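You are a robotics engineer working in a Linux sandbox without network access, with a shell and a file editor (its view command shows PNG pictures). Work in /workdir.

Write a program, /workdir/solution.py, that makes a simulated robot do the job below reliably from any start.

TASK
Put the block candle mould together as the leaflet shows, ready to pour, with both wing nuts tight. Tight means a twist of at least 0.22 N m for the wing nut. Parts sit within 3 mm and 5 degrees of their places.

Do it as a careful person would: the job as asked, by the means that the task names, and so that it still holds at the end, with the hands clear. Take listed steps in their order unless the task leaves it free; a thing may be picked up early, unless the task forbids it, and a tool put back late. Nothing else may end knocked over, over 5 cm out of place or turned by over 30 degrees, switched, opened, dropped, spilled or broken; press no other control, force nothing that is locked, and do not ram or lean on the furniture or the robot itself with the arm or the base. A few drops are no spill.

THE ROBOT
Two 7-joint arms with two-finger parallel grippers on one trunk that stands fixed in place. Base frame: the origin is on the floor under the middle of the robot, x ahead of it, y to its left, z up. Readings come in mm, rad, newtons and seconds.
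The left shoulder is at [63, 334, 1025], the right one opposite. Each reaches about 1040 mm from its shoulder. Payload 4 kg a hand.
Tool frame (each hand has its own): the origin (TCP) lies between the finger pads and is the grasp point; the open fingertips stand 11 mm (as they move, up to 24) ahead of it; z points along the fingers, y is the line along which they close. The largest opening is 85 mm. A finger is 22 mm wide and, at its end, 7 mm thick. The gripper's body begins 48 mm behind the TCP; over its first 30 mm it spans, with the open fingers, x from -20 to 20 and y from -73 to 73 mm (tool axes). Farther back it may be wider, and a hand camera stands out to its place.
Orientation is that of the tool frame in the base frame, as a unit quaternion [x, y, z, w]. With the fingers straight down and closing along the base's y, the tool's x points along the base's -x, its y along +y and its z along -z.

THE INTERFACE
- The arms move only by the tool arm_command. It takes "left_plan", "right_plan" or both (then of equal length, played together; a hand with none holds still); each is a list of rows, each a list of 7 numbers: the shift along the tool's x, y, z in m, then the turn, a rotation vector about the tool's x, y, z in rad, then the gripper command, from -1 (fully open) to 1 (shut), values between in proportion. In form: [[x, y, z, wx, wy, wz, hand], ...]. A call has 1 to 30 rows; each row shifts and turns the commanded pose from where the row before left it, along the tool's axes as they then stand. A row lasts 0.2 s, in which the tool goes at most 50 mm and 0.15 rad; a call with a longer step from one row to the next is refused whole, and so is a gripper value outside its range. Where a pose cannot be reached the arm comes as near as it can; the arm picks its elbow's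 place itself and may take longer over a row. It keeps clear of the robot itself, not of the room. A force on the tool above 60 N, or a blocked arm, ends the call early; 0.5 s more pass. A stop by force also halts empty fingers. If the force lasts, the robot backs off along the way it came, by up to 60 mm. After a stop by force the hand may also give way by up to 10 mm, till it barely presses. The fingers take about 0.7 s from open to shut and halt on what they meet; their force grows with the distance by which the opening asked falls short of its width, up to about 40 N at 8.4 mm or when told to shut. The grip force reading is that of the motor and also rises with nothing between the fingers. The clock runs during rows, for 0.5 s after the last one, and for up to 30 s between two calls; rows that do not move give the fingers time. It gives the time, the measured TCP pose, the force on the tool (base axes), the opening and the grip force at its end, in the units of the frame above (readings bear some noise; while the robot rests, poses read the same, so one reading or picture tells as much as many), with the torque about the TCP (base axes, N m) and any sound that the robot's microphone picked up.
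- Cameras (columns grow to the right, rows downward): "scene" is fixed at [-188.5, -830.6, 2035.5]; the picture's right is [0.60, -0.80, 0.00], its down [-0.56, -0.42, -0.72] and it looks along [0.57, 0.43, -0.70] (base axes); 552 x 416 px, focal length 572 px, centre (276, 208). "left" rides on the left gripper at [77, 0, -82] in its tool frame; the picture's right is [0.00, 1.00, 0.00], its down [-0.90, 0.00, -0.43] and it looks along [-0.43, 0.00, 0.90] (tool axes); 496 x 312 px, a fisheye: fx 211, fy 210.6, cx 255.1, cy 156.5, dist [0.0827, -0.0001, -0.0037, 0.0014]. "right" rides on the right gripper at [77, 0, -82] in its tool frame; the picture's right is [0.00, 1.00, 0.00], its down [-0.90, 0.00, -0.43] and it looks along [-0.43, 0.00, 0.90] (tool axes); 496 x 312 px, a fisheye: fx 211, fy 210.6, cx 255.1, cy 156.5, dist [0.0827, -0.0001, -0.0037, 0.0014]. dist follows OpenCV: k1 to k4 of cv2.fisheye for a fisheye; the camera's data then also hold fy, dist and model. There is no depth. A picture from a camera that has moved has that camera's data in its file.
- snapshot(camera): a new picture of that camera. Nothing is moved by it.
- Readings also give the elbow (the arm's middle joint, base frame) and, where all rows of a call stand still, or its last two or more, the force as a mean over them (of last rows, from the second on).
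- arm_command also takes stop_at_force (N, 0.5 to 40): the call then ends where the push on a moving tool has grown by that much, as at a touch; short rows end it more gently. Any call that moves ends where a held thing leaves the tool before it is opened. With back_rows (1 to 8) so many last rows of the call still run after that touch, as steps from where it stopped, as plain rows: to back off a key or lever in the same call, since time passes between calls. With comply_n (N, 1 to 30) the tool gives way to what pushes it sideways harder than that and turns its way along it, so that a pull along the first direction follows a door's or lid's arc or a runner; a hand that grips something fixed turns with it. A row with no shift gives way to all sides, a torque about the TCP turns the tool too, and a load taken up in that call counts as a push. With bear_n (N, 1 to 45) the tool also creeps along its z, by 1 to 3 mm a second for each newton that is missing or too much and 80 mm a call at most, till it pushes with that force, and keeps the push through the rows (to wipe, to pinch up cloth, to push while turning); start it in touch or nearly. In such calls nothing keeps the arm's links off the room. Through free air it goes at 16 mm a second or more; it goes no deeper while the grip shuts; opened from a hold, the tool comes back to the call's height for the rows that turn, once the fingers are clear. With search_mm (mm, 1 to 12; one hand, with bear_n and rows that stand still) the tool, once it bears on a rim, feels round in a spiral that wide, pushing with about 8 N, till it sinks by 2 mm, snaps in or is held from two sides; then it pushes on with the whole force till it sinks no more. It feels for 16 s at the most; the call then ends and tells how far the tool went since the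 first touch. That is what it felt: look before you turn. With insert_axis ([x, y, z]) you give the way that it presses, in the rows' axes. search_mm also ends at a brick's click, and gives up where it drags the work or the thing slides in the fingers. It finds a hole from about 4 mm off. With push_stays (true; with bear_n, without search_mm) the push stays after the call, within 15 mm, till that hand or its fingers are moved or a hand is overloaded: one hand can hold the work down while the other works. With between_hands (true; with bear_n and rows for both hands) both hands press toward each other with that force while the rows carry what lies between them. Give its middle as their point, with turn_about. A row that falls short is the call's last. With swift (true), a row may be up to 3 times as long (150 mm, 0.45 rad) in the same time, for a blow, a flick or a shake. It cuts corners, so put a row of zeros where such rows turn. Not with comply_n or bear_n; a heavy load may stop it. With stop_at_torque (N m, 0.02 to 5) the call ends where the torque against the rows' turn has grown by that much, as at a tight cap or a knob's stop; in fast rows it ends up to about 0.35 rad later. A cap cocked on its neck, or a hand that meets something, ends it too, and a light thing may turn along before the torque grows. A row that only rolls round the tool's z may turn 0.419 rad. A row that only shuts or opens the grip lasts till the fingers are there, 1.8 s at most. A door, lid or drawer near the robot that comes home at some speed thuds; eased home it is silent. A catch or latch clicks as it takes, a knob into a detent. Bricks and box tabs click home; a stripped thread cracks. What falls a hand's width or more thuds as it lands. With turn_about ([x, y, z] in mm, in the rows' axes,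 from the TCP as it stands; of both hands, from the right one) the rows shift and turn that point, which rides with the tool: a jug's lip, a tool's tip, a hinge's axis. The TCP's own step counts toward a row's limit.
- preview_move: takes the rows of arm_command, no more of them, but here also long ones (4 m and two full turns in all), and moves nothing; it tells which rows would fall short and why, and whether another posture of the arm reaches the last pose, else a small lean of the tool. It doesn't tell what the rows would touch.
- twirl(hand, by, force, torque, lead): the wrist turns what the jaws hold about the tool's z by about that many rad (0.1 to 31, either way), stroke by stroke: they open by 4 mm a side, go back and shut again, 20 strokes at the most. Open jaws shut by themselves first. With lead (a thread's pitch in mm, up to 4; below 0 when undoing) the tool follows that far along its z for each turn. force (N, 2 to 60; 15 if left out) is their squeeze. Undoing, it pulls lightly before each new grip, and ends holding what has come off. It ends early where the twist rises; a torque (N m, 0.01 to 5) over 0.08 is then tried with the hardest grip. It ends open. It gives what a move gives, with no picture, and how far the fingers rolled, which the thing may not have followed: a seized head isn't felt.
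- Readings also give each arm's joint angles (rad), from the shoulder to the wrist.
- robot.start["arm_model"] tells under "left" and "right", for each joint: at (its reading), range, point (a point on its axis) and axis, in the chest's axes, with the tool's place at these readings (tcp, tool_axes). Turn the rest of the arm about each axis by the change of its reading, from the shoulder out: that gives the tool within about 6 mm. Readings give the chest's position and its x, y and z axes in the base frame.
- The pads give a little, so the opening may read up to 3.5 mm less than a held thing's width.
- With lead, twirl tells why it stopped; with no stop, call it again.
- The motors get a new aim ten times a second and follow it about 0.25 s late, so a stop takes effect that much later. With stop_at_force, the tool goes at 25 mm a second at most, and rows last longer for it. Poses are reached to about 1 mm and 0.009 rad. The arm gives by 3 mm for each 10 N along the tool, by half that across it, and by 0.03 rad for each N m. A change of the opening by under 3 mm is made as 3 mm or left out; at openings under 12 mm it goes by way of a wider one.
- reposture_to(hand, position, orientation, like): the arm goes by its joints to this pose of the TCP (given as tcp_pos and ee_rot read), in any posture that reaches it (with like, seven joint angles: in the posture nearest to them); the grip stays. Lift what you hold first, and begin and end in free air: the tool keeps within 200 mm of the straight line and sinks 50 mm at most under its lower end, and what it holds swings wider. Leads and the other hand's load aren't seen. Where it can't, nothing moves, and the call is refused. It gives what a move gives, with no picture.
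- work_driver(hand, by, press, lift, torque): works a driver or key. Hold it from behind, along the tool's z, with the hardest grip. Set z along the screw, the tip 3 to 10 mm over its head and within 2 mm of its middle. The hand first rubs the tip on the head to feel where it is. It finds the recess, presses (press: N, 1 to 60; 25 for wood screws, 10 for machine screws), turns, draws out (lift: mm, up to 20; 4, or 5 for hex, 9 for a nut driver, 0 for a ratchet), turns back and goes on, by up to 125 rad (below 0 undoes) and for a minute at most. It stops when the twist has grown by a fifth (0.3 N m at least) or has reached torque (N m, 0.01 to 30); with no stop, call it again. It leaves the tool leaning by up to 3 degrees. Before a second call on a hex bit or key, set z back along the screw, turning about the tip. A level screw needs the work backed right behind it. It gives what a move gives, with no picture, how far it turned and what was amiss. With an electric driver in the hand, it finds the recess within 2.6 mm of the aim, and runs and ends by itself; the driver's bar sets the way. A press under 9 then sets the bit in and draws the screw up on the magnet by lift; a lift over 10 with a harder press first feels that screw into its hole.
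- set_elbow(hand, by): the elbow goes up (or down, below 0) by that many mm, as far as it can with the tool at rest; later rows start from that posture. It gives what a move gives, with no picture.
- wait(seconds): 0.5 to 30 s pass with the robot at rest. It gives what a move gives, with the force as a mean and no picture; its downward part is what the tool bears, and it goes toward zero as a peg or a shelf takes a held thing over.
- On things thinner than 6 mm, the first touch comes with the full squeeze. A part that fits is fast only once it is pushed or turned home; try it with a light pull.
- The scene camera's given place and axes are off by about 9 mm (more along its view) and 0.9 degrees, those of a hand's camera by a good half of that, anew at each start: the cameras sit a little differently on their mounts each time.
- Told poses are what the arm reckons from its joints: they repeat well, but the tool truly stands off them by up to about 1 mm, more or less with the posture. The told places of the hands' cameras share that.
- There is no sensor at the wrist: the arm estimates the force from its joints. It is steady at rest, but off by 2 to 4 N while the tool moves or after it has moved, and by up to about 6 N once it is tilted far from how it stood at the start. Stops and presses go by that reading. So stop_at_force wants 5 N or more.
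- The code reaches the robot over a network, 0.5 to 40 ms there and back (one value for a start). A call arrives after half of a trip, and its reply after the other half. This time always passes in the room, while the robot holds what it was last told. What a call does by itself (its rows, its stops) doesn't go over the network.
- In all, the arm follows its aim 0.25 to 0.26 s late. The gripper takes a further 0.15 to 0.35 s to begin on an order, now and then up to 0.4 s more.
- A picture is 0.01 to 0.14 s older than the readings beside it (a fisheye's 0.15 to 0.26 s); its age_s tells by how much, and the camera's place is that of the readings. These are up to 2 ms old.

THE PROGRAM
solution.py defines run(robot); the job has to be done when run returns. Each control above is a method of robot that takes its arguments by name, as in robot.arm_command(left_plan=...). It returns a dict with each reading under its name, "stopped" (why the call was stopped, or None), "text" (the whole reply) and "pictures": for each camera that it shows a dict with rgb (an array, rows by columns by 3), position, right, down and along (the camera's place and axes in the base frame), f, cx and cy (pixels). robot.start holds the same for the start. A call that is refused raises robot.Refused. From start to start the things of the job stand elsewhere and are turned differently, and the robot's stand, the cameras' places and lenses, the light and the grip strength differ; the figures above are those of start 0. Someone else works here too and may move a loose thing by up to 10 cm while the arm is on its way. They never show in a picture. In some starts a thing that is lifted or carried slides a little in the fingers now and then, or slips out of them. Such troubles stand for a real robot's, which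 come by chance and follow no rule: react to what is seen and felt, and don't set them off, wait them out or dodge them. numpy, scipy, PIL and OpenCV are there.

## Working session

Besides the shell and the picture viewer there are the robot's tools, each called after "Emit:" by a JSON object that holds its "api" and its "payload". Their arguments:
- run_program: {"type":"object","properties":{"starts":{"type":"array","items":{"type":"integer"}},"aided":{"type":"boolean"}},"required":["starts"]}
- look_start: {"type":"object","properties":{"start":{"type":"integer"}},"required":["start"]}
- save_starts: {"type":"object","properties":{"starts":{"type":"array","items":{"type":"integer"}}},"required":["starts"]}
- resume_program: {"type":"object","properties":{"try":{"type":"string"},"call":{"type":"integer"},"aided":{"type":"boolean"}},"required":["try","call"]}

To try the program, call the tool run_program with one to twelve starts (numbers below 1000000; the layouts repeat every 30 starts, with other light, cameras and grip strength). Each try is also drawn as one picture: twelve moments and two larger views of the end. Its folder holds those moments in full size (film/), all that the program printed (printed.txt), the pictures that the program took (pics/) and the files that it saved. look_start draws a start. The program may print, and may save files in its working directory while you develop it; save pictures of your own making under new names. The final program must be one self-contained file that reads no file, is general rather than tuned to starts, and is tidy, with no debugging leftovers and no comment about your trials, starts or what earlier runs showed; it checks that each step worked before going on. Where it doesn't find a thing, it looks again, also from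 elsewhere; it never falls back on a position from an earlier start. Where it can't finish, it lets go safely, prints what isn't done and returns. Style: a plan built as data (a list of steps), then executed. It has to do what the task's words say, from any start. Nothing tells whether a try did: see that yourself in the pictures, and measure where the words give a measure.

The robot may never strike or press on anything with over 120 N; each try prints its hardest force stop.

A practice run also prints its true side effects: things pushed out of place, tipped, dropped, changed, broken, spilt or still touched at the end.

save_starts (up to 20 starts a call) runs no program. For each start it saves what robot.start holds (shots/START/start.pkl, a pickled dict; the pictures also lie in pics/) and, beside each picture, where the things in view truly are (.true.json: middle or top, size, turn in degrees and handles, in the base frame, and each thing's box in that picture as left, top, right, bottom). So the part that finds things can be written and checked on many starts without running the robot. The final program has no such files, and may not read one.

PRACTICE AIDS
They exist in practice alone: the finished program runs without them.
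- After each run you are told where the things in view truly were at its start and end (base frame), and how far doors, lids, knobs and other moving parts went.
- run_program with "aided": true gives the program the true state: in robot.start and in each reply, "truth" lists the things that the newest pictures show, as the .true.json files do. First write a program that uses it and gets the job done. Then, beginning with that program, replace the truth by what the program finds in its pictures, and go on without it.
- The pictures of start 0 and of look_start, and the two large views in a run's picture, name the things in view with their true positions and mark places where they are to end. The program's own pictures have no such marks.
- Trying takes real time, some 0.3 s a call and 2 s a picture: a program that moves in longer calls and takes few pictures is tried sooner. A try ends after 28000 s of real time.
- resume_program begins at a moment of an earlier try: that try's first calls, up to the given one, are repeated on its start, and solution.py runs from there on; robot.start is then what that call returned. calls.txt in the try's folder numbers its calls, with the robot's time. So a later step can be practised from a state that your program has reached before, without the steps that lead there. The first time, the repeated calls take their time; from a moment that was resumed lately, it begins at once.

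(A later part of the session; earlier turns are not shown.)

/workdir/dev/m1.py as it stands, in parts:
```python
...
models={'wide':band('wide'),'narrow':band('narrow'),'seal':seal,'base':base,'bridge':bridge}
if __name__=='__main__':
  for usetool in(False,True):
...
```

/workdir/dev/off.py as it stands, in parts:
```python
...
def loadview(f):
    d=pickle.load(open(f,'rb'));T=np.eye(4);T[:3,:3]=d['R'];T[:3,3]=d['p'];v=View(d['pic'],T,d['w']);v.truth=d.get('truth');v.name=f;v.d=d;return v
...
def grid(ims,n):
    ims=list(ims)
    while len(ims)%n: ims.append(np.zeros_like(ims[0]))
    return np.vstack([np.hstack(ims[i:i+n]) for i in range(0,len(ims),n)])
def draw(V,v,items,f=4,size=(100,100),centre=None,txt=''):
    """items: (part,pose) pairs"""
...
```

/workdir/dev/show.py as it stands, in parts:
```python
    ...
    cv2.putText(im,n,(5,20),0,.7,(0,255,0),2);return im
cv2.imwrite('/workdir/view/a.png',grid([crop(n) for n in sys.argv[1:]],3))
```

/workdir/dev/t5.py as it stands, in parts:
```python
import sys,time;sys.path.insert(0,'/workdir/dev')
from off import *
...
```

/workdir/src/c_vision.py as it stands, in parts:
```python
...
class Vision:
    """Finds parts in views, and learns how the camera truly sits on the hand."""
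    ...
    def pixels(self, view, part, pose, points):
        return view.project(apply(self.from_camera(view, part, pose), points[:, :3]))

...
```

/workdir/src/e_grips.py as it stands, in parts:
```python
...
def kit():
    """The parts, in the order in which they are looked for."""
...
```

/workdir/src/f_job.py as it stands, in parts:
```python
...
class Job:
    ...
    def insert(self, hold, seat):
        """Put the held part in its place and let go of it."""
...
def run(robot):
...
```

```bash
cd /workdir && cut -c1-200 runs/018_start4/log.txt; echo; sed -n '35,90p' runs/018_start0/log.txt | cut -c1-220
```

```text
 >reposture  [call 1 t1.2]
 >reposture  [call 3 t9.0]
 >survey [call 4 t17.0]
   view 1 [ 524.2 -510.7 1145.6] j [-0.4  0.2  0.1  1.5 -0.2  1.1  0.6]
   view 2 [ 524.7 -349.1 1144.8] j [-0.1  0.1 -0.1  1.6 -0.   1.1  0.1]
   view 3 [ 524.6 -190.6 1144.8] j [ 0.2  0.1 -0.3  1.5  0.2  1.1 -0.5]
   view 4 [ 524.7  -30.8 1145.4] j [ 0.5  0.4 -0.4  1.2  0.5  1.3 -0.9]
   view 5 [ 525.8  130.4 1145.9] j [ 0.8  0.7 -0.3  0.7  0.6  1.6 -1. ]
   >locate base  [call 19 t32.6]
     at [ 620.2  -209.01  900.    -74.33    0.  ] TRUE [ 617. -214.  900.  -74.] tilt 0
   view 6 [ 615.3 -216.9 1081. ] j [-0.3  0.6 -0.8  1.   0.3  1.4  0.9]
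   view 7 [ 596.1 -227.  1084.3] j [-0.8  0.3 -0.9  1.7 -0.1  0.6  0.6]
   view 8 [ 619.9 -207.9 1121. ] j [ 0.1  0.3 -0.3  1.3  0.3  1.1 -0.4]
   view 9 [ 595.6 -193.7 1084.1] j [ 0.7  0.4  0.2  1.5  0.6  1.  -1.4]
   view 10 [ 617.1 -199.4 1080. ] j [ 0.5  0.7  0.2  0.9  0.1  1.6 -1.5]
   >locate leaflet  [call 34 t52.1]
     at [731.35  54.83 900.   -89.81   0.  ] TRUE [826.  54. 900. -90.] tilt 0
   >locate seal  [call 34 t52.1]
     at [666.55 -44.25 900.   -87.75   0.  ] TRUE [665. -46. 900. -88.] tilt 0
   >locate wide band  [call 34 t52.1]
     at [ 571.78  -13.61  900.   -106.85    0.  ] TRUE [ 571.  -14.  900. -107.] tilt 0
   >locate narrow band  [call 34 t52.1]
     at [558.23  78.58 900.   -72.51   0.  ] TRUE [558.  77. 900. -73.] tilt 0
   >locate half  [call 34 t52.1]
     at [678.09  72.17 900.   -66.26   0.  ] TRUE [677.43  70.12 900.   -67.  ] tilt 0
   >locate half  [call 34 t52.1]
     at [572.46 144.31 900.   103.07   0.  ] TRUE [571.96 143.06 900.   102.  ] tilt 0
   >locate bridge  [call 34 t52.1]
     at [ 578.67 -454.86  916.    -90.91    0.  ] TRUE [ 577. -455.  916.  -91.] tilt 0
   >locate funnel  [call 34 t52.1]
     at [ 718.05 -497.13  930.    -90.      0.  ] TRUE [ 717. -497.  930.  -91.] tilt 0
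   >locate nut  [call 34 t52.1]
     at [ 643.28 -501.16  908.    -80.29    0.  ] TRUE [ 641. -501.  908.  -83.] tilt 0
   >locate nut  [call 34 t52.1]
     at [ 644.41 -410.45  908.    -99.44    0.  ] TRUE [ 643. -411.  908.  -99.] tilt 0
   >locate pin  [call 34 t52.1]
     at [ 719.71 -407.06  912.    -90.      0.  ] TRUE [ 717. -407.  912.  -91.] tilt 1
   mount [ 6.14  0.16 -0.81 -0.28 -0.33 -0.09]
 >put seal  [call 34 t52.1]
   >take seal w56.5 at(0, -7) lean40 c4.8 [call 34 t52.1]
     >update seal [call 35 t64.6]
       view 11 [ 652.7  -44.8 1071. ] j [ 0.6  0.4  0.   1.4  0.5  0.7 -0.9]
       >locate seal  [call 37 t65.7]
         at [665.4  -45.18 900.   -87.77   0.  ] TRUE [665. -46. 900. -88.] tilt 0
       = False
     view 12 [651.6 -44.8 950.9] j [ 0.8  0.6  0.2  1.6  0.7  0.4 -1.1]
     = True [665.69 -45.22 900.   -88.29   0.  ] w 55.7 TRUE [665. -46. 900. -88.] tilt 0
   >insert seal w56.5 at(0, -7) lean40 c4.8  [call 45 t78.0]
     >aim seal w56.5 at(0, -7) lean40 c4.8  [call 45 t78.0]
       view 13 [ 607.2 -217.3 1078.4] j [-0.3  0.2 -0.5  1.8  0.1  0.5  0. ]
       >sight_load  [call 48 t83.4]
         load [ 619.89 -213.66 1054.06  -74.02    4.48] m0.93 inhand [ -0.06 -11.26  25.29] TRUE [ 619. -214. 1054.  -74.] tilt 0
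       >sight_base  [call 48 t83.4]
         base True [ 618.27 -213.86  900.    -74.36    0.  ] m0.68 TRUE [ 617. -214.  900.  -74.] tilt 0
       view 14 [ 606.6 -215.5  961.4] j [-0.1  0.4 -0.3  1.9  0.3  0.2 -0.2]
       >sight_load  [call 52 t91.2]
         load [ 617.3  -212.23  936.03  -74.46    0.39] m0.97 inhand [  0.13 -11.26  25.34] TRUE [ 617. -213.  934.  -74.] tilt 5
       >sight_base  [call 52 t91.2]
         base True [ 618.17 -213.59  900.    -74.35    0.  ] m0.82 TRUE [ 617. -214.  900.  -74.] tilt 0
       = True
     >lower seal w56.5 at(0, -7) lean40 c4.8   [call 52 t91.2]
       = True
   >press seal w56.5 at(0, -7) lean40 c4.8 [call 61 t101.2]
   >mount seal w56.5 at(0, -7) lean40 c4.8   [call 72 t119.0]
     >measure seal  [call 72 t119.0]
       view 15 [ 608.1 -254.  1079.1] j [-0.4  0.4 -0.6  1.5  0.1  1.   0.4]
       view 16 [ 608.5 -173.1 1080.7] j [ 0.5  0.4  0.   1.3  0.4  1.2 -1.1]
       found None [ 617.78 -213.86  913.17  -74.39    0.05] TRUE [ 618. -214.  916.  -74.] tilt 9
     !! Trouble the seal doesn't sit in its place
   !! Trouble the seal doesn't sit in its place
 >withdraw [call 79 t126.0]
   !! Refused -1.2847058823529411 is not a number from -1 to 1

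     at [ 668.04 -542.    908.    -93.45    0.  ] TRUE [ 668. -542.  908.  -94.] tilt 0
   >locate pin  [call 34 t49.8]
     view 11 [ 526.  -509.9 1145.3] j [-1.   0.2 -0.6  1.4 -0.1  1.1  0.4]
     view 12 [ 524.6 -349.8 1144.5] j [-0.7  0.1 -0.7  1.6  0.   1.1  0. ]
     view 13 [ 524.8 -190.2 1144.6] j [-0.3  0.2 -0.8  1.5  0.4  1.2 -0.6]
     view 14 [ 525.1  -30.4 1145.7] j [ 0.3  0.4 -0.8  1.2  0.6  1.4 -1. ]
     view 15 [ 524.7  130.1 1144.7] j [ 0.7  0.7 -0.7  0.6  0.8  1.6 -1.1]
     view 16 [ 596.6  196.2 1114.6] j [ 0.9  1.  -0.5  0.3  1.   1.6 -1. ]
     view 17 [ 600.7   70.6 1114.9] j [ 0.5  0.6 -0.6  1.   0.9  1.3 -1.1]
     view 18 [ 599.8  -59.8 1114.7] j [ 0.2  0.4 -0.7  1.4  0.8  1.1 -1.1]
     view 19 [ 599.9 -189.9 1114.6] j [-0.2  0.3 -0.8  1.6  0.6  0.9 -0.8]
     view 20 [ 599.7 -320.1 1115.4] j [-0.7  0.2 -0.8  1.7  0.3  0.7 -0.3]
     view 21 [ 599.1 -449.8 1115.3] j [-1.   0.3 -0.9  1.6  0.2  0.8  0.1]
     view 22 [ 600.7 -579.7 1114.3] j [-1.2  0.5 -0.9  1.4  0.2  0.9  0.4]
     at [ 761.37 -465.47  912.    -90.      0.  ] TRUE [ 761. -466.  912. -102.] tilt 1
   mount [ 4.14 -1.22 -2.35 -1.    0.21  0.22]
 >put seal  [call 70 t93.5]
   >take seal w56.5 at(0, -7) lean35 c9.6 [call 70 t93.5]
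     >update seal [call 71 t99.1]
       view 23 [ 647.9  -55.7 1071.5] j [ 0.   0.5 -0.7  1.4  0.6  0.8 -0.4]
       >locate seal  [call 73 t100.1]
         at [660.55 -48.77 900.   -65.79   0.  ] TRUE [661. -49. 900. -66.] tilt 0
       = False
     view 24 [648.5 -53.5 952.4] j [ 0.1  0.6 -0.5  1.6  0.8  0.4 -0.7]
     = True [661.33 -49.18 900.   -66.27   0.  ] w 57.7 TRUE [661. -49. 900. -66.] tilt 0
   >insert seal w56.5 at(0, -7) lean35 c9.6  [call 82 t113.8]
     >aim seal w56.5 at(0, -7) lean35 c9.6  [call 82 t113.8]
       view 25 [ 609.1 -208.1 1078.3] j [ 0.   0.3 -0.5  1.6  0.6  0.8 -0.9]
       >sight_load  [call 85 t118.9]
         load [ 623.25 -209.93 1056.84  -98.19    2.9 ] m0.82 inhand [ -0.07 -13.2   22.14] TRUE [ 623. -210. 1054.  -98.] tilt 1
       >sight_base  [call 85 t118.9]
         base True [ 622.12 -208.62  900.    -98.65    0.  ] m0.76 TRUE [ 622. -209.  900.  -99.] tilt 0
       view 26 [ 608.4 -206.8  959.1] j [ 0.1  0.4 -0.4  1.8  0.9  0.6 -1.2]
       >sight_load  [call 89 t126.5]
         load [ 621.26 -209.35  936.63  -98.63    0.32] m0.70 inhand [ -0.47 -13.1   22.47] TRUE [ 621. -209.  932.  -98.] tilt 3
       >sight_base  [call 89 t126.5]
         base True [ 622.26 -208.43  900.    -98.6     0.  ] m0.83 TRUE [ 622. -209.  900.  -99.] tilt 0
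       = True
     >lower seal w56.5 at(0, -7) lean35 c9.6   [call 89 t126.5]
       = True
   >press seal w56.5 at(0, -7) lean35 c9.6 [call 98 t137.5]
     play {} [ 618.5 -208.3  988.5] yaw-8 f [0.0, -0.2, 0.6] T -0.11 w 55.2 stopped in row 4 (right hand): the held  []
     !! Slipped the part slipped out of the fingers
   >recover [call 109 t153.7]
   >take seal w47 at(0, 0) lean20 c27.3 [call 109 t153.7]
     >update seal [call 111 t160.2]
       view 27 [ 621.  -213.6 1070.3] j [-0.4  0.9 -1.3  1.   0.5  1.5  0.9]
       >locate seal  [call 113 t161.2]
         at [ 622.   -207.9   930.57   81.2     0.39] TRUE [ 622. -208.  927.  -99.] tilt 1
       = False
     view 28 [ 621.5 -212.3  984.8] j [-0.5  0.9 -1.2  1.2  0.6  1.3  0.9]
     = False [ 622.31 -207.59  930.57   81.57    0.39] w 66.1 TRUE [ 622. -208.  927.  -99.] tilt 1
   >take seal w47 at(0, 0) lean20 c27.0 [call 123 t176.5]
     >update seal [call 125 t179.2]
       view 29 [ 622.  -213.1 1069.6] j [-0.4  0.9 -1.3  1.   0.5  1.5  0.9]
       >locate seal  [call 127 t180.2]
```

```bash
cd /workdir && cat > dev/sv.py <<'EOF'
"""show saved views with overlays: sv.py run n1 n2 ... [-p names] [-f zoom] [-s w,h] [-raw]"""
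import sys;sys.path.insert(0,'/workdir/dev')
from off import *
def scene(run,n):
    v=loadview(f'/workdir/runs/{run}/v{int(n):03d}.pkl');K=kit();parts=[]
    for name,pose,held,sh in v.d['parts']:
        p=[k for k in K if k.name==name][0];K.remove(p);p.pose,p.held=pose,held
        p.shape=replace(p.shape,edges=sh['edges'],solids=sh['solids']);parts.append(p)
    V=Vision(parts);V.mount=v.d['mount'];return V,v
if __name__=='__main__':
    a=sys.argv[1:];opt={}
    for k in ('-p','-f','-s','-c','-n'):
        if k in a: i=a.index(k);opt[k]=a[i+1];del a[i:i+2]
    raw='-raw' in a;a=[x for x in a if x!='-raw'];ims=[];run=a[0]
    for n in a[1:]:
        if '_' in n: run=n;continue
        V,v=scene(run,n);f=float(opt.get('-f',1));size=eval(opt.get('-s','496,312'))
        items=[(p,p.pose) for nm in opt.get('-p','').split(',') if nm for p in V.parts if p.name.startswith(nm) and p.pose is not None]
        items.sort(key=lambda i:(not i[0].held,np.hypot(*(i[1]-v.tool)[:2,3])))
        c=eval(opt['-c']) if '-c' in opt else None
        if items and c is None:
            px=V.pixels(v,*items[0],items[0][0].shape.edges);c=(px.min(0)+px.max(0))/2
        ims.append(draw(V,v,[] if raw else items,f,size,c if c is not None else (248,156),f'{run[-6:]}:{n}'))
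    cv2.imwrite('/workdir/view/a.png',grid(ims,int(opt.get('-n',max(1,int(1500//ims[0].shape[1]))))))
EOF
ls runs/018_start4/*.pkl | wc -l; python3 dev/sv.py 018_start4 11 12 13 14 15 16 -p seal -f 3 -s 165,140
```

```text
16
```

View /workdir/view/a.png

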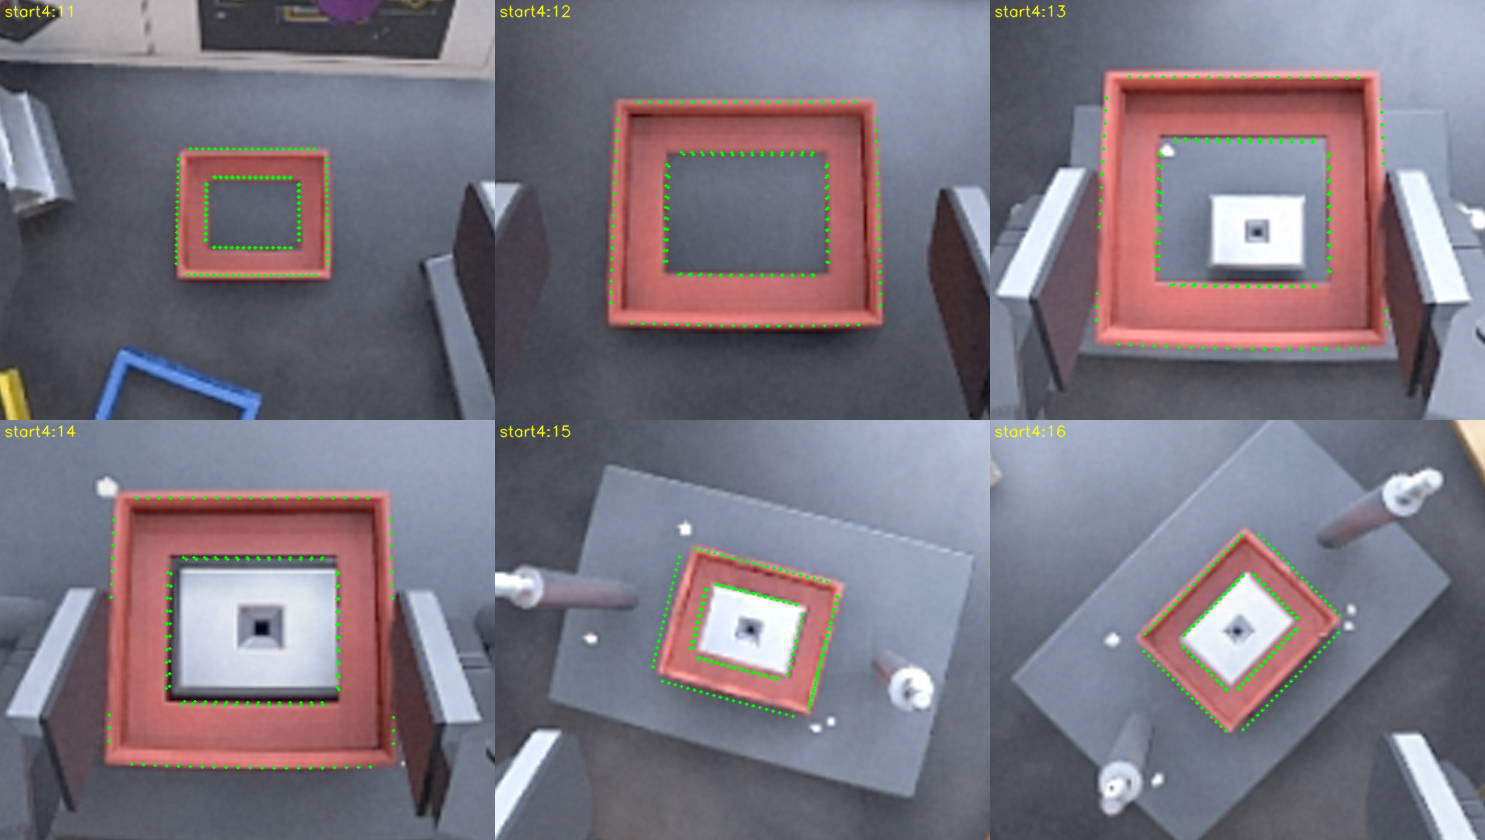

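```bash
cd /workdir && wc -l src/*.py && cat src/a_geometry.py src/b_shapes.py
```

```text
  110 src/a_geometry.py
  191 src/b_shapes.py
  274 src/c_vision.py
  126 src/d_arm.py
  125 src/e_grips.py
  447 src/f_job.py
 1273 total
"""Put the block candle mould together with the right arm and its hand camera.

Lengths are in mm, angles in degrees, and poses are 4 x 4 matrices.  Every part is
described by a model of its edges and solids.  The models are fitted to the pictures,
both where the parts stand and while they are held, and they also decide which grip
has room.  PLAN, at the end of the file, lists the steps in the leaflet's order.
"""
from dataclasses import dataclass, field, replace
from itertools import product
from typing import Callable, Optional

import cv2
import numpy as np
from scipy.spatial.transform import Rotation

TABLE = 900.0


class Trouble(Exception):
    """A step can't be finished."""


class Slipped(Trouble):
    """The part is no longer in the fingers."""


class Blocked(Trouble):
    """A move didn't get through."""


# ---------------------------------------------------------------------- geometry

def frame(x=0.0, y=0.0, z=0.0, yaw=0.0):
    return twist([x, y, z, 0, 0, yaw])


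def twist(six):
    """Pose from a shift and a rotation vector; also takes a list of these."""
    six = np.asarray(six, float)
    pose = np.zeros(six.shape[:-1] + (4, 4))
    pose[..., :3, :3] = Rotation.from_rotvec(six[..., 3:], degrees=True).as_matrix()
    pose[..., :3, 3] = six[..., :3]
    pose[..., 3, 3] = 1
    return pose


def difference(start, end):
    """Shift and rotation vector that lead from one pose to another, in the first one's axes."""
    step = np.linalg.inv(start) @ end
    return np.r_[step[:3, 3], Rotation.from_matrix(step[:3, :3]).as_rotvec(degrees=True)]


def apply(pose, points):
    return np.asarray(points, float) @ np.swapaxes(pose[..., :3, :3], -1, -2) + pose[..., None, :3, 3]


def offset(one, other):
    return np.linalg.norm((one - other)[:3, 3])


def raised(pose, height):
    return frame(z=height) @ pose


def heading(pose):
    return np.degrees(np.arctan2(pose[1, 0], pose[0, 0]))


def tilt(pose):
    return np.degrees(np.arccos(np.clip(pose[2, 2], -1, 1)))


def wrapped(angle, period=360):
    return (angle + period / 2) % period - period / 2


def pointing(yaw, lean):
    """Tool with its fingers down, leaning towards the direction yaw, its camera on that side."""
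    return frame(yaw=yaw) @ twist([0, 0, 0, 0, -lean, 0]) @ np.diag([1.0, -1.0, -1.0, 1.0])


def box(x0, x1, y0, y1, z0, z1):
    return np.sort(np.array([[x0, y0, z0], [x1, y1, z1]], float), axis=0)


def skin(boxes, spacing):
    """Points on the faces of some boxes."""
    points = []
    for low, high in boxes:
        axes = [np.linspace(a, b, int(np.ceil((b - a) / spacing)) + 1) for a, b in zip(low, high)]
        grid = np.stack(np.meshgrid(*axes), -1).reshape(-1, 3)
        points.append(grid[((grid == low) | (grid == high)).any(1)])
    return np.vstack(points)


def distance(points, boxes, limit=20):
    """Least distance between any of the points and any of the boxes, up to a limit."""
    points = points[((points > boxes.min((0, 1)) - limit) & (points < boxes.max((0, 1)) + limit)).all(1)]
    outside = np.maximum(boxes[:, :1] - points, points - boxes[:, 1:]).clip(0)
    return np.sqrt((outside ** 2).sum(2).min(initial=limit ** 2))


def screened(points, eye, boxes):
    """Which of the points are hidden from the eye by the boxes."""
    ray = eye - points
    ray[np.abs(ray) < 1e-9] = 1e-9
    a, b = (boxes[:, :1] + 0.15 - points) / ray, (boxes[:, 1:] - 0.15 - points) / ray
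    enter, leave = np.minimum(a, b).max(2), np.maximum(a, b).min(2)
    return ((leave > enter.clip(0)) & (enter < 1)).any(0)


# ------------------------------------------------------------------------ shapes
# An edge is a set of rows (x, y, z, and the edge's direction there).  A shape's origin
# is at its foot, and its x runs along the line of the two rods when it is in place.

ROD = 58.0       # from the middle of the base to each rod
POUR = 13.3      # from the middle of the bridge to the hole for the funnel
ROUND = 1        # the period of a round shape


def line(*corners, spacing=3.0):
    rows = []
    for a, b in zip(np.array(corners[:-1], float), np.array(corners[1:], float)):
        length = np.linalg.norm(b - a)
        count = int(np.clip(round(length / spacing), 1, 24))
        along = 0.06 + 0.88 * (np.arange(count)[:, None] + 0.5) / count
        rows.append(np.hstack([a + (b - a) * along, np.tile((b - a) / length, (count, 1))]))
    return np.vstack(rows)


def oblong(x, y, z, spacing=3.0):
    return line((x, y, z), (-x, y, z), (-x, -y, z), (x, -y, z), (x, y, z), spacing=spacing)


def bracket(x, y, z):
    return line((0, y, z), (x, y, z), (x, -y, z), (0, -y, z))


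def circle(x, radius, z):
    angle = np.linspace(0, 2 * np.pi, int(np.clip(3 * radius, 8, 40)), endpoint=False)
    cos, sin, zero = np.cos(angle), np.sin(angle), 0 * angle
    return np.stack([x + radius * cos, radius * sin, z + zero, -sin, cos, zero], 1)


def walls(x, y, wall, z0, z1, x0=None):
    """The four walls of a ring, or the three of a half that begins at x0."""
    start = -x if x0 is None else x0
    ends = [box(k * x, k * (x - wall), -y, y, z0, z1) for k in ((1, -1) if x0 is None else (1,))]
    return ends + [box(start, x, k * y, k * (y - wall), z0, z1) for k in (1, -1)]


def column(x, radius, z0, z1):
    wide, narrow = 0.92 * radius, 0.39 * radius
    return [box(x - wide, x + wide, -narrow, narrow, z0, z1), box(x - narrow, x + narrow, -wide, wide, z0, z1),
            box(x - 0.7 * radius, x + 0.7 * radius, -0.7 * radius, 0.7 * radius, z0, z1)]


def red(r, g, b):
    return (r - np.maximum(g, b)) / (r + 25)


def blue(r, g, b):
    return (b - r) / (b + 25)


def yellow(r, g, b):
    return (np.minimum(r, g) - b - 0.7 * np.abs(r - g)) / (g + 25)


def purple(r, g, b):
    return (np.minimum(r, b) - g) / (b + 25)


def pale(r, g, b):
    return np.sqrt(np.minimum(np.minimum(r, g), b) / 255)


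def dark(r, g, b):
    return 1 - r / 255


@dataclass
class Shape:
    edges: list              # sharp edges
    solids: list             # boxes that fill it
    paint: Callable          # how strongly a pixel has its colour
    inside: list             # points that show this colour from above ...
    outside: list            # ... and points beside them that don't
    contrast: float          # least difference in paint between the two
    period: float = 180      # it looks the same after this turn
    posts: tuple = ()        # upright cylinders (x, radius, foot, top) that show an outline
    cell: float = 1.5        # step of the search for it

    def __post_init__(self):
        self.edges, self.inside, self.outside = (np.vstack(rows) for rows in (self.edges, self.inside, self.outside))
        self.solids = np.array(self.solids)

    def outline(self, eye):
        """The sharp edges, and the sides of the posts as they are seen from the eye."""
        rows = [self.edges]
        for x, radius, foot, top in self.posts:
            bearing = np.arctan2(eye[1], eye[0] - x)
            spread = np.arccos(min(radius / np.hypot(eye[1], eye[0] - x), 0.99))
            for angle in (bearing - spread, bearing + spread):
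                side = x + radius * np.cos(angle), radius * np.sin(angle)
                rows.append(line((*side, foot), (*side, top), spacing=5))
        return np.vstack(rows)

    def joined(self, other, pose, landmark):
        """This shape with another fixed on it; a landmark is the colour pattern by which both are found."""
        corners = apply(pose, [list(product(*solid.T)) for solid in other.solids])
        edges = np.hstack([apply(pose, other.edges[:, :3]), other.edges[:, 3:] @ pose[:3, :3].T])
        both = replace(self, edges=[self.edges, edges],
                       solids=[*self.solids, *np.stack([corners.min(1), corners.max(1)], 1)])
        if landmark:
            both.paint, both.contrast = other.paint, other.contrast / 2
            both.inside, both.outside = apply(pose, other.inside[:, :3]), apply(pose, other.outside[:, :3])
        return both


def base_shape():
    rods = (-ROD, ROD)
    return Shape(
        edges=[oblong(85, 55, 15.5, 7), oblong(18.2, 13.2, 32), oblong(19.7, 14.7, 29.6), oblong(19.7, 14.7, 16),
               oblong(4.75, 4.75, 32), *(circle(x, 6, 110) for x in rods)],
        solids=[box(-85, 85, -55, 55, 0, 15.5), box(-19.7, 19.7, -14.7, 14.7, 0, 29.6),
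                box(-18.2, 18.2, -13.2, 13.2, 0, 32),
                *(b for x in rods for b in column(x, 6, 0, 110) + column(x, 3, 110, 133))],
        posts=[p for x in rods for p in ((x, 6, 16, 110), (x, 3, 110, 132))],
        paint=pale, contrast=0.15,
        inside=[oblong(16, 11, 32, 6), *(circle(x, 1.5, 132) for x in rods)],
        outside=[oblong(25, 20, 32, 8), *(circle(x, 9, 132)[::3] for x in rods)])


def seal_shape():
    return Shape(edges=[oblong(32, 27, z) for z in (0, 11.6)] + [oblong(20.5, 15.5, z) for z in (0, 4)],
                 solids=walls(32, 27, 2.8, 0, 11.6) + walls(32, 27, 11.5, 0, 4), paint=red, contrast=0.15,
                 inside=[oblong(29, 24, 8, 6), oblong(24, 19, 8, 8)], outside=[oblong(37, 32, 8, 7), oblong(15, 10, 8, 6)])


def half_shape():
    edges, solids, foot = [bracket(20.2, 15.2, 0), bracket(20.2, 15.2, 90)], [], 0
    for x, y, top in ((28.5, 23.5, 27.2), (26, 21, 61), (23, 18, 89.5)):
        edges += [bracket(x, y, foot), bracket(x, y, top)]
        edges += [line((a, k * b, foot), (a, k * b, top), spacing=6)
                  for a, b in ((x, y), (0, y), (0, 15.2)) for k in (1, -1)]
        solids += walls(x, y, y - 15.2, 0, top, x0=0)
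        foot = top + 0.9
    return Shape(edges, solids, paint=pale, contrast=0.1, period=360, cell=1.0,
                 inside=[bracket(21.6, 16.6, 90)], outside=[bracket(17.6, 12.6, 90), bracket(25.6, 20.6, 90)[::2]])


def band_shape(x, y, paint):
    return Shape(edges=[oblong(x - k, y - k, z) for k in (0, 4) for z in (0, 14)], solids=walls(x, y, 4, 0, 14),
                 paint=paint, contrast=0.12, inside=[oblong(x - 2, y - 2, 13, 5)],
                 outside=[oblong(x + 6, y + 6, 13, 8), oblong(x - 11, y - 11, 13, 8)])


def bridge_shape():
    return Shape(
        edges=[oblong(72, 12, 10, 4), oblong(72, 12, 0, 6), circle(-ROD, 3.6, 10), circle(ROD, 3.6, 10),
               circle(0, 1.85, 10), circle(POUR, 4.5, 10)],
        solids=[box(-72, 72, -12, 12, 0, 10)], paint=dark, contrast=0.15,
        inside=[oblong(68, 8, 10, 8)], outside=[oblong(78, 18, 10, 8)])


def nut_shape():
    wing = ((5.5, 10), (13, 21), (16, 21), (18, 18), (17.5, 13), (7, 3))
    return Shape(
        edges=[circle(0, 6.8, 10), circle(0, 3, 10), circle(0, 7, 0),
               *(line(*((k * x, y, z) for x, z in wing)) for k in (1, -1) for y in (1.5, -1.5))],
        solids=column(0, 7, 0, 10) + [box(k * a, k * b, -1.5, 1.5, z0, z1) for k in (1, -1)
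                                      for a, b, z0, z1 in ((7, 10, 6, 12), (10, 13, 9, 16.5), (13, 16.5, 12.5, 20.5))],
        posts=[(0, 7, 0, 10)], paint=yellow, contrast=0.04, cell=1.0,
        inside=[circle(0, 5.5, 9), *(line((k * 8, 0, 10), (k * 17, 0, 18), spacing=1.5) for k in (1, -1))],
        outside=[circle(0, 12, 9)[np.abs(circle(0, 12, 9)[:, 1]) > 6]])


def pin_shape():
    return Shape(edges=[circle(0, 5.3, 112.5), circle(0, 5.5, 97), circle(0, 1.3, 0.5)],
                 solids=column(0, 5.5, 97, 112.5) + column(0, 1.4, 0.5, 97), posts=[(0, 5.5, 97, 112), (0, 1.5, 0, 97)],
                 paint=yellow, contrast=0.08, period=ROUND, cell=1.0,
                 inside=[circle(0, 3.5, 110), circle(0, 3.5, 102)], outside=[circle(0, 12, 106)])


def funnel_shape():
    return Shape(edges=[circle(0, 22, 67), circle(0, 22, 57), circle(0, 6, 15), circle(0, 4, 0)],
                 solids=column(0, 22, 57, 67) + column(0, 13, 46, 57) + column(0, 4, 0, 46), posts=[(0, 4, 0, 35)],
                 paint=purple, contrast=0.1, period=ROUND,
                 inside=[circle(0, 19, 66), circle(0, 10, 66)], outside=[circle(0, 26, 66)])


def leaflet_shape():
    def across(x, z):
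        return x, 0.51 * z, z
    return Shape(edges=[line(across(-210, 130), across(-210, 2), across(210, 2), across(210, 130), spacing=10)],
                 solids=[box(-210, 210, 0.51 * z + 5, 190, z, z + 10) for z in range(0, 270, 10)],
                 paint=pale, contrast=0.1, period=360, cell=3.0,
                 inside=[line(across(-204, 60), across(-204, 8), across(204, 8), across(204, 60), spacing=25)],
                 outside=[line((-220, 30, 60), (-220, -10, 8), (220, -10, 8), (220, 30, 60), spacing=25)])
```

```bash
cd /workdir && cat src/c_vision.py
```

```text
# ------------------------------------------------------------------------ vision

CAMERA = frame(77, 0, -82) @ twist([0, 0, 0, 0, -25.5, 0]) @ frame(yaw=90)
CAMERA_PLAY = (6, 6, 6, 0.6, 0.6, 0.6)
ARM_PLAY = 0.35
UPRIGHT = (10, 10, 0, 0, 0, 10)
NUDGES = twist([(x, y, 0, 0, 0, turn) for x, y, turn in product(range(-3, 4), range(-3, 4), range(-6, 7, 2))])
CONFIRMED = 0.42     # least share of a part's edges that must show where its model has them


def fingertip(opening):
    """How far the fingertips stand ahead of the TCP."""
    return np.sqrt(57.5 ** 2 - (opening / 2 - 5.7) ** 2) - 33


def finger_boxes(opening):
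    half, tip = opening / 2, fingertip(opening)
    rows = ((11, half, half + 7, tip - 38, tip), (11, half + 7, half + 13.5, tip - 44, tip - 6),
            (19.5, half + 1, half + 33, tip - 50, tip - 44), (19.5, half - 5, half + 33, tip - 57, tip - 50),
            (19.5, 0.55 * half + 3, half + 38, -58, tip - 57), (19.5, 0, 22, -58, -49), (19.5, 0, 71, -92, -58))
    return np.array([box(-x, x, k * y0, k * y1, z0, z1) for x, y0, y1, z0, z1 in rows for k in (1, -1)])


@dataclass(eq=False)
class Part:
    name: str
    shape: Shape
    grips: tuple = ()
    levels: tuple = (0,)                   # heights over the table at which it may stand
    pose: Optional[np.ndarray] = None      # in the base frame; in the tool frame while it is held
    held: bool = False
    lift: float = 5                        # how far it must go straight up when it is taken
    soft: bool = False

    def __post_init__(self):
        self.free_shape = self.shape

    def gripped(self, grip):
        """Its shape in a grip: a soft part shrinks along the line on which the fingers close."""
        if not self.soft:
            return self.shape
        axis = int(grip.yaws[0] == 0)
        scale = np.ones(6)
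        scale[axis] = grip.width / np.ptp(self.shape.solids[..., axis])
        return replace(self.shape, edges=self.shape.edges * scale, solids=self.shape.solids * scale[:3])


class View:
    """A picture of the hand camera, with the tool's pose and opening when it was taken."""

    def __init__(self, picture, tool, opening):
        self.lens = {key: picture[key] for key in ("f", "fy", "cx", "cy", "dist")}
        self.image = np.asarray(picture["rgb"], np.float32)
        self.tool, self.fingers = tool, finger_boxes(opening)
        smooth = cv2.GaussianBlur(self.image, (0, 0), 0.7)
        across, down = (cv2.Sobel(smooth, -1, k, 1 - k, scale=1 / 8) for k in (1, 0))
        self.slopes = np.dstack([(across * across).sum(2), 2 * (across * down).sum(2), (down * down).sum(2)])

    def project(self, points):
        """Pixels of points that are given in the camera's frame."""
        lens, radius = self.lens, np.hypot(points[..., 0], points[..., 1]) + 1e-9
        angle = np.arctan2(radius, points[..., 2]).clip(0, 1.5)
        bent = angle * np.polyval([*lens["dist"][::-1], 1], angle * angle) / radius
        return np.stack([lens["cx"] + lens["f"] * bent * points[..., 0],
                         lens["cy"] + lens["fy"] * bent * points[..., 1]], -1)

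    def covers(self, pixels):
        middle = np.array([self.lens["cx"], self.lens["cy"]])
        return ((pixels > 3) & (pixels < np.array(self.image.shape[1::-1]) - 4)).all(-1) & (
            np.linalg.norm(pixels - middle, axis=-1) < 1.05 * self.lens["f"])

    def normals(self, points, directions):
        along = self.project(points + 0.1 * directions) - self.project(points)
        length = np.linalg.norm(along, axis=-1, keepdims=True) + 1e-12
        return along[..., ::-1] * (-1, 1) / length, length[..., 0] * 10

    def nearest_edges(self, pixels, normals, span):
        """Offset along each normal to the likeliest edge within span pixels, and its strength."""
        steps = np.arange(-span - 1, span + 1.01, 0.25)
        probes = pixels[:, None] + steps[:, None] * normals[:, None]
        profile = sum(sample(self.image, probes + k * normals[:, None, ::-1] * (-1, 1), cv2.INTER_CUBIC)
                      for k in (-1, 0, 1)) / 3
        slope, steps = np.linalg.norm(profile[:, 4:] - profile[:, :-4], axis=2), steps[3:-3]
        before, here, after = slope[:, :-2], slope[:, 1:-1], slope[:, 2:]
        merit = np.sqrt(here) * (here >= before) * (here >= after) * np.exp(-(steps / span) ** 2)
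        best = np.arange(len(pixels)), merit.argmax(1)
        bend = np.minimum(before[best] - 2 * here[best] + after[best], -1e-6)
        offset = steps[best[1]] + np.clip(0.125 * (before[best] - after[best]) / bend, -0.2, 0.2)
        return offset, here[best] * (merit[best] > 0)


def sample(image, pixels, mode=cv2.INTER_LINEAR):
    return cv2.remap(image, pixels.astype(np.float32), None, mode, borderMode=cv2.BORDER_REPLICATE)


class Vision:
    """Finds parts in views, and learns how the camera truly sits on the hand."""

    def __init__(self, parts):
        self.parts, self.mount = parts, CAMERA

    def standing(self, but=None):
        return [part for part in self.parts if part is not but and part.pose is not None and not part.held]

    def room(self, points, but=None):
        """Least distance from some points to the parts that stand about."""
        return min((distance(apply(np.linalg.inv(part.pose), points), part.shape.solids)
                    for part in self.standing(but)), default=np.inf)

    def from_camera(self, view, part, pose):
        return np.linalg.inv(self.mount if part.held else view.tool @ self.mount) @ pose

    def pixels(self, view, part, pose, points):
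        return view.project(apply(self.from_camera(view, part, pose), points[:, :3]))

    def in_sight(self, view, part, pose, points):
        """Which of a part's points are hidden by neither the fingers nor any part."""
        seen = self.from_camera(view, part, pose)
        points = apply(seen, points[:, :3])
        clear = view.covers(view.project(points))
        screens = [(np.linalg.inv(self.mount), view.fingers), (seen, part.shape.solids)]
        screens += [(self.from_camera(view, other, other.pose), other.shape.solids)
                    for other in self.parts if other is not part and other.pose is not None]
        for place, solids in screens:
            back = np.linalg.inv(place)
            clear[clear] = ~screened(apply(back, points[clear]), back[:3, 3], solids)
        return clear

    def visible_edges(self, view, part, pose):
        """Points on the edges that show in a view, with the edges' normals in the picture."""
        seen = self.from_camera(view, part, pose)
        edges = part.shape.outline(np.linalg.inv(seen)[:3, 3])
        normals, stretch = view.normals(apply(seen, edges[:, :3]), edges[:, 3:] @ seen[:3, :3].T)
        keep = self.in_sight(view, part, pose, edges) & (stretch > 0.15)
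        return edges[keep, :3], normals[keep]

    def painted(self, view, part):
        """How strongly each pixel has the part's colour.  Brass is told from other yellow things by their places."""
        colour = part.shape.paint(*view.image.transpose(2, 0, 1)).clip(0)
        for other in self.standing(part):
            if other.shape.paint is part.shape.paint is yellow:
                rim = np.vstack([other.shape.outside[:, :3] - (0, 0, depth) for depth in (0, 14)])
                cv2.fillConvexPoly(colour, cv2.convexHull(np.int32(self.pixels(view, other, other.pose, rim))), 0)
        return colour

    def plan_map(self, part, views, grid, height):
        """The part's colour as the views show it on a level plane; a view counts most where it looks straight down."""
        points = np.dstack([grid, np.full(grid.shape[:2], height)])
        total, weights = 0, 0
        for view in views:
            camera = view.tool @ self.mount
            seen = apply(np.linalg.inv(camera), points)
            pixels = view.project(seen)
            weight = view.covers(pixels) * ((camera[2, 3] - height) / np.linalg.norm(seen, axis=2)) ** 4
            total, weights = total + weight * sample(self.painted(view, part), pixels), weights + weight
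        return np.float32(total / np.where(weights > 0.01, weights, np.nan))

    def guesses(self, part, views, area, level, count=6):
        """Free upright poses within an area (x0, x1, y0, y1) at which the part's colour pattern shows best."""
        shape, cell = part.shape, part.shape.cell
        marks = np.vstack([shape.inside, shape.outside])[:, :3]
        signs = np.r_[[1 / len(shape.inside)] * len(shape.inside), [-1 / len(shape.outside)] * len(shape.outside)]
        radius = np.hypot(*marks.T[:2]).max()
        rim, apart = int(radius / cell) + 2, int(max(5, radius / cell / 6))
        rows, columns = int((area[1] - area[0]) / cell), int((area[3] - area[2]) / cell)
        grid = (np.dstack(np.mgrid[-rim:rows + rim, -rim:columns + rim]) * cell + (area[0], area[2]))
        heights = np.round(marks[:, 2] / 4) * 4
        maps = {z: self.plan_map(part, views, grid, TABLE + level + z) for z in set(heights)}
        best, best_yaw = np.full((rows, columns), -1, np.float32), np.zeros((rows, columns))
        for yaw in np.arange(0, shape.period, min(8, np.degrees(1.5 * cell / radius))):
            score = np.zeros_like(best)
            shifts = np.round(apply(frame(yaw=yaw), marks)[:, :2] / cell).astype(int) + rim
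            for (i, j), z, sign in zip(shifts, heights, signs):
                score = cv2.scaleAdd(maps[z][i:i + rows, j:j + columns], sign, score)
            best_yaw[score > best] = yaw
            best = np.fmax(best, score)
        found = []
        while len(found) < count and best.max() > 0.7 * shape.contrast:
            i, j = np.unravel_index(best.argmax(), best.shape)
            pose = frame(area[0] + i * cell, area[2] + j * cell, TABLE + level, best_yaw[i, j])
            best[max(i - apart, 0):i + apart + 1, max(j - apart, 0):j + apart + 1] = -1
            if self.room(apply(pose, shape.solids.mean(1)), but=part) > 0:
                found.append(pose)
        return found

    def sweep(self, part, views, pose, poses):
        """Of some poses near one, that which puts the part's edges on those in the pictures."""
        total = np.zeros(len(poses))
        for view in views:
            points, normals = self.visible_edges(view, part, pose)
            if len(points):
                slopes = sample(view.slopes, self.pixels(view, part, poses, points))
                x, y = normals.T
                strength = np.sqrt((slopes * np.stack([x * x, x * y, y * y], 1)).sum(2).clip(0))
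                total += (strength / (strength + 12)).sum(1)
        return poses[total.argmax()] if total.any() else pose

    def fit(self, part, views, pose, play, spans=(2.5, 1.5, 1.5), prior=None, pivot=np.eye(4), calibrate=False):
        """Least-squares fit of the part's edges.  play tells how far the part may be expected to
        have shifted and turned from the prior, at the pivot.  To calibrate, the camera's mount is fitted too."""
        prior = pose if prior is None else prior
        spread = np.r_[play, np.multiply(CAMERA_PLAY, calibrate), [ARM_PLAY * (len(views) > 1)] * 3 * len(views)]
        stiffness = 1 / np.maximum(spread, 1e-4) ** 2
        for span in spans:
            rows = [self.misfits(part, view, pose, span, pivot, k, len(views)) for k, view in enumerate(views)]
            slopes, errors, trust = (np.concatenate(column) for column in zip(*rows))
            drift = np.r_[difference(prior @ pivot, pose @ pivot), difference(CAMERA, self.mount) * calibrate,
                          np.zeros(3 * len(views))]
            step = np.zeros(len(spread))
            for _ in range(8):
                weight = 4 * trust / (1 + ((errors - slopes @ step) / (0.25 * span)) ** 2)
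                step = np.linalg.solve(slopes.T @ (weight[:, None] * slopes) + np.diag(stiffness),
                                       slopes.T @ (weight * errors) - stiffness * drift)
            pose = pose @ pivot @ twist(step[:6]) @ np.linalg.inv(pivot)
            if calibrate:
                self.mount = self.mount @ twist(step[6:12])
        return pose

    def misfits(self, part, view, pose, span, pivot=np.eye(4), index=0, count=1):
        """For each edge point: how its pixel moves with the unknowns, how far off it is, and its weight."""
        points, normals = self.visible_edges(view, part, pose)
        slopes = np.zeros((len(points), 12 + 3 * count))
        if not len(points):
            return slopes, np.zeros(0), np.zeros(0)
        seen = self.from_camera(view, part, pose)
        placed = apply(seen, points)
        pixels = view.project(placed)
        errors, strength = view.nearest_edges(pixels, normals, span)
        pull = np.stack([((view.project(placed + 0.01 * e) - pixels) * normals).sum(1) * 100 for e in np.eye(3)], 1)
        own, lever = pull @ (seen @ pivot)[:3, :3], apply(np.linalg.inv(pivot), points)
        slopes[:, :12] = np.hstack([own, np.radians(np.cross(lever, own)), -pull, np.radians(np.cross(pull, placed))])
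        slopes[:, 12 + 3 * index:15 + 3 * index] = pull
        return slopes, errors, np.clip((strength - 4) / 20, 0, 1)

    def match(self, part, views, pose):
        """Share of the part's visible edges that the pictures confirm; 0 if too few are visible."""
        hits = []
        for view in views:
            _, errors, trust = self.misfits(part, view, pose, 1.5)
            hits.extend((np.abs(errors) < 0.8) * np.minimum(2 * trust, 1))
        return np.mean(hits) if len(hits) >= 12 else 0.0

    def colour(self, part, views, pose):
        """Mean paint on the part less that beside it, as a multiple of the least that is expected."""
        means = []
        for marks in (part.shape.inside, part.shape.outside):
            values = []
            for view in views:
                pixels = self.pixels(view, part, pose, marks)
                values.extend(sample(self.painted(view, part), pixels[None])[0][view.covers(pixels)])
            means.append(np.mean(values) if values else 0.0)
        return (means[0] - means[1]) / part.shape.contrast

    def refined(self, part, views, pose):
        """An upright pose made exact in the two views that are nearest to it, and how sure it is (0 if not at all)."""
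        views = sorted(views, key=lambda view: np.hypot(*(view.tool @ self.mount - pose)[:2, 3]))[:2]
        pose = self.fit(part, views, self.sweep(part, views, pose, pose @ NUDGES), UPRIGHT)
        match, colour = self.match(part, views, pose), self.colour(part, views, pose)
        return pose, match * colour * (match > CONFIRMED and colour > 0.7)

    def find(self, part, views, area):
        """Set the pose of a part that stands upright within an area, and tell whether it was found."""
        poses = [pose for level in part.levels for pose in self.guesses(part, views, area, level)]
        poses += [] if part.pose is None else [part.pose]
        pose, merit = max((self.refined(part, views, pose) for pose in poses), key=lambda pair: pair[1],
                          default=(None, 0))
        if merit and part.shape.period == 360:
            part.pose = max(pose, pose @ frame(yaw=180), key=lambda either: self.match(part, views, either))
        elif merit:
            turn = heading(pose) - (-90 if part.pose is None else heading(part.pose))
            part.pose = pose @ frame(yaw=wrapped(turn, part.shape.period) - turn)
        return merit > 0
```

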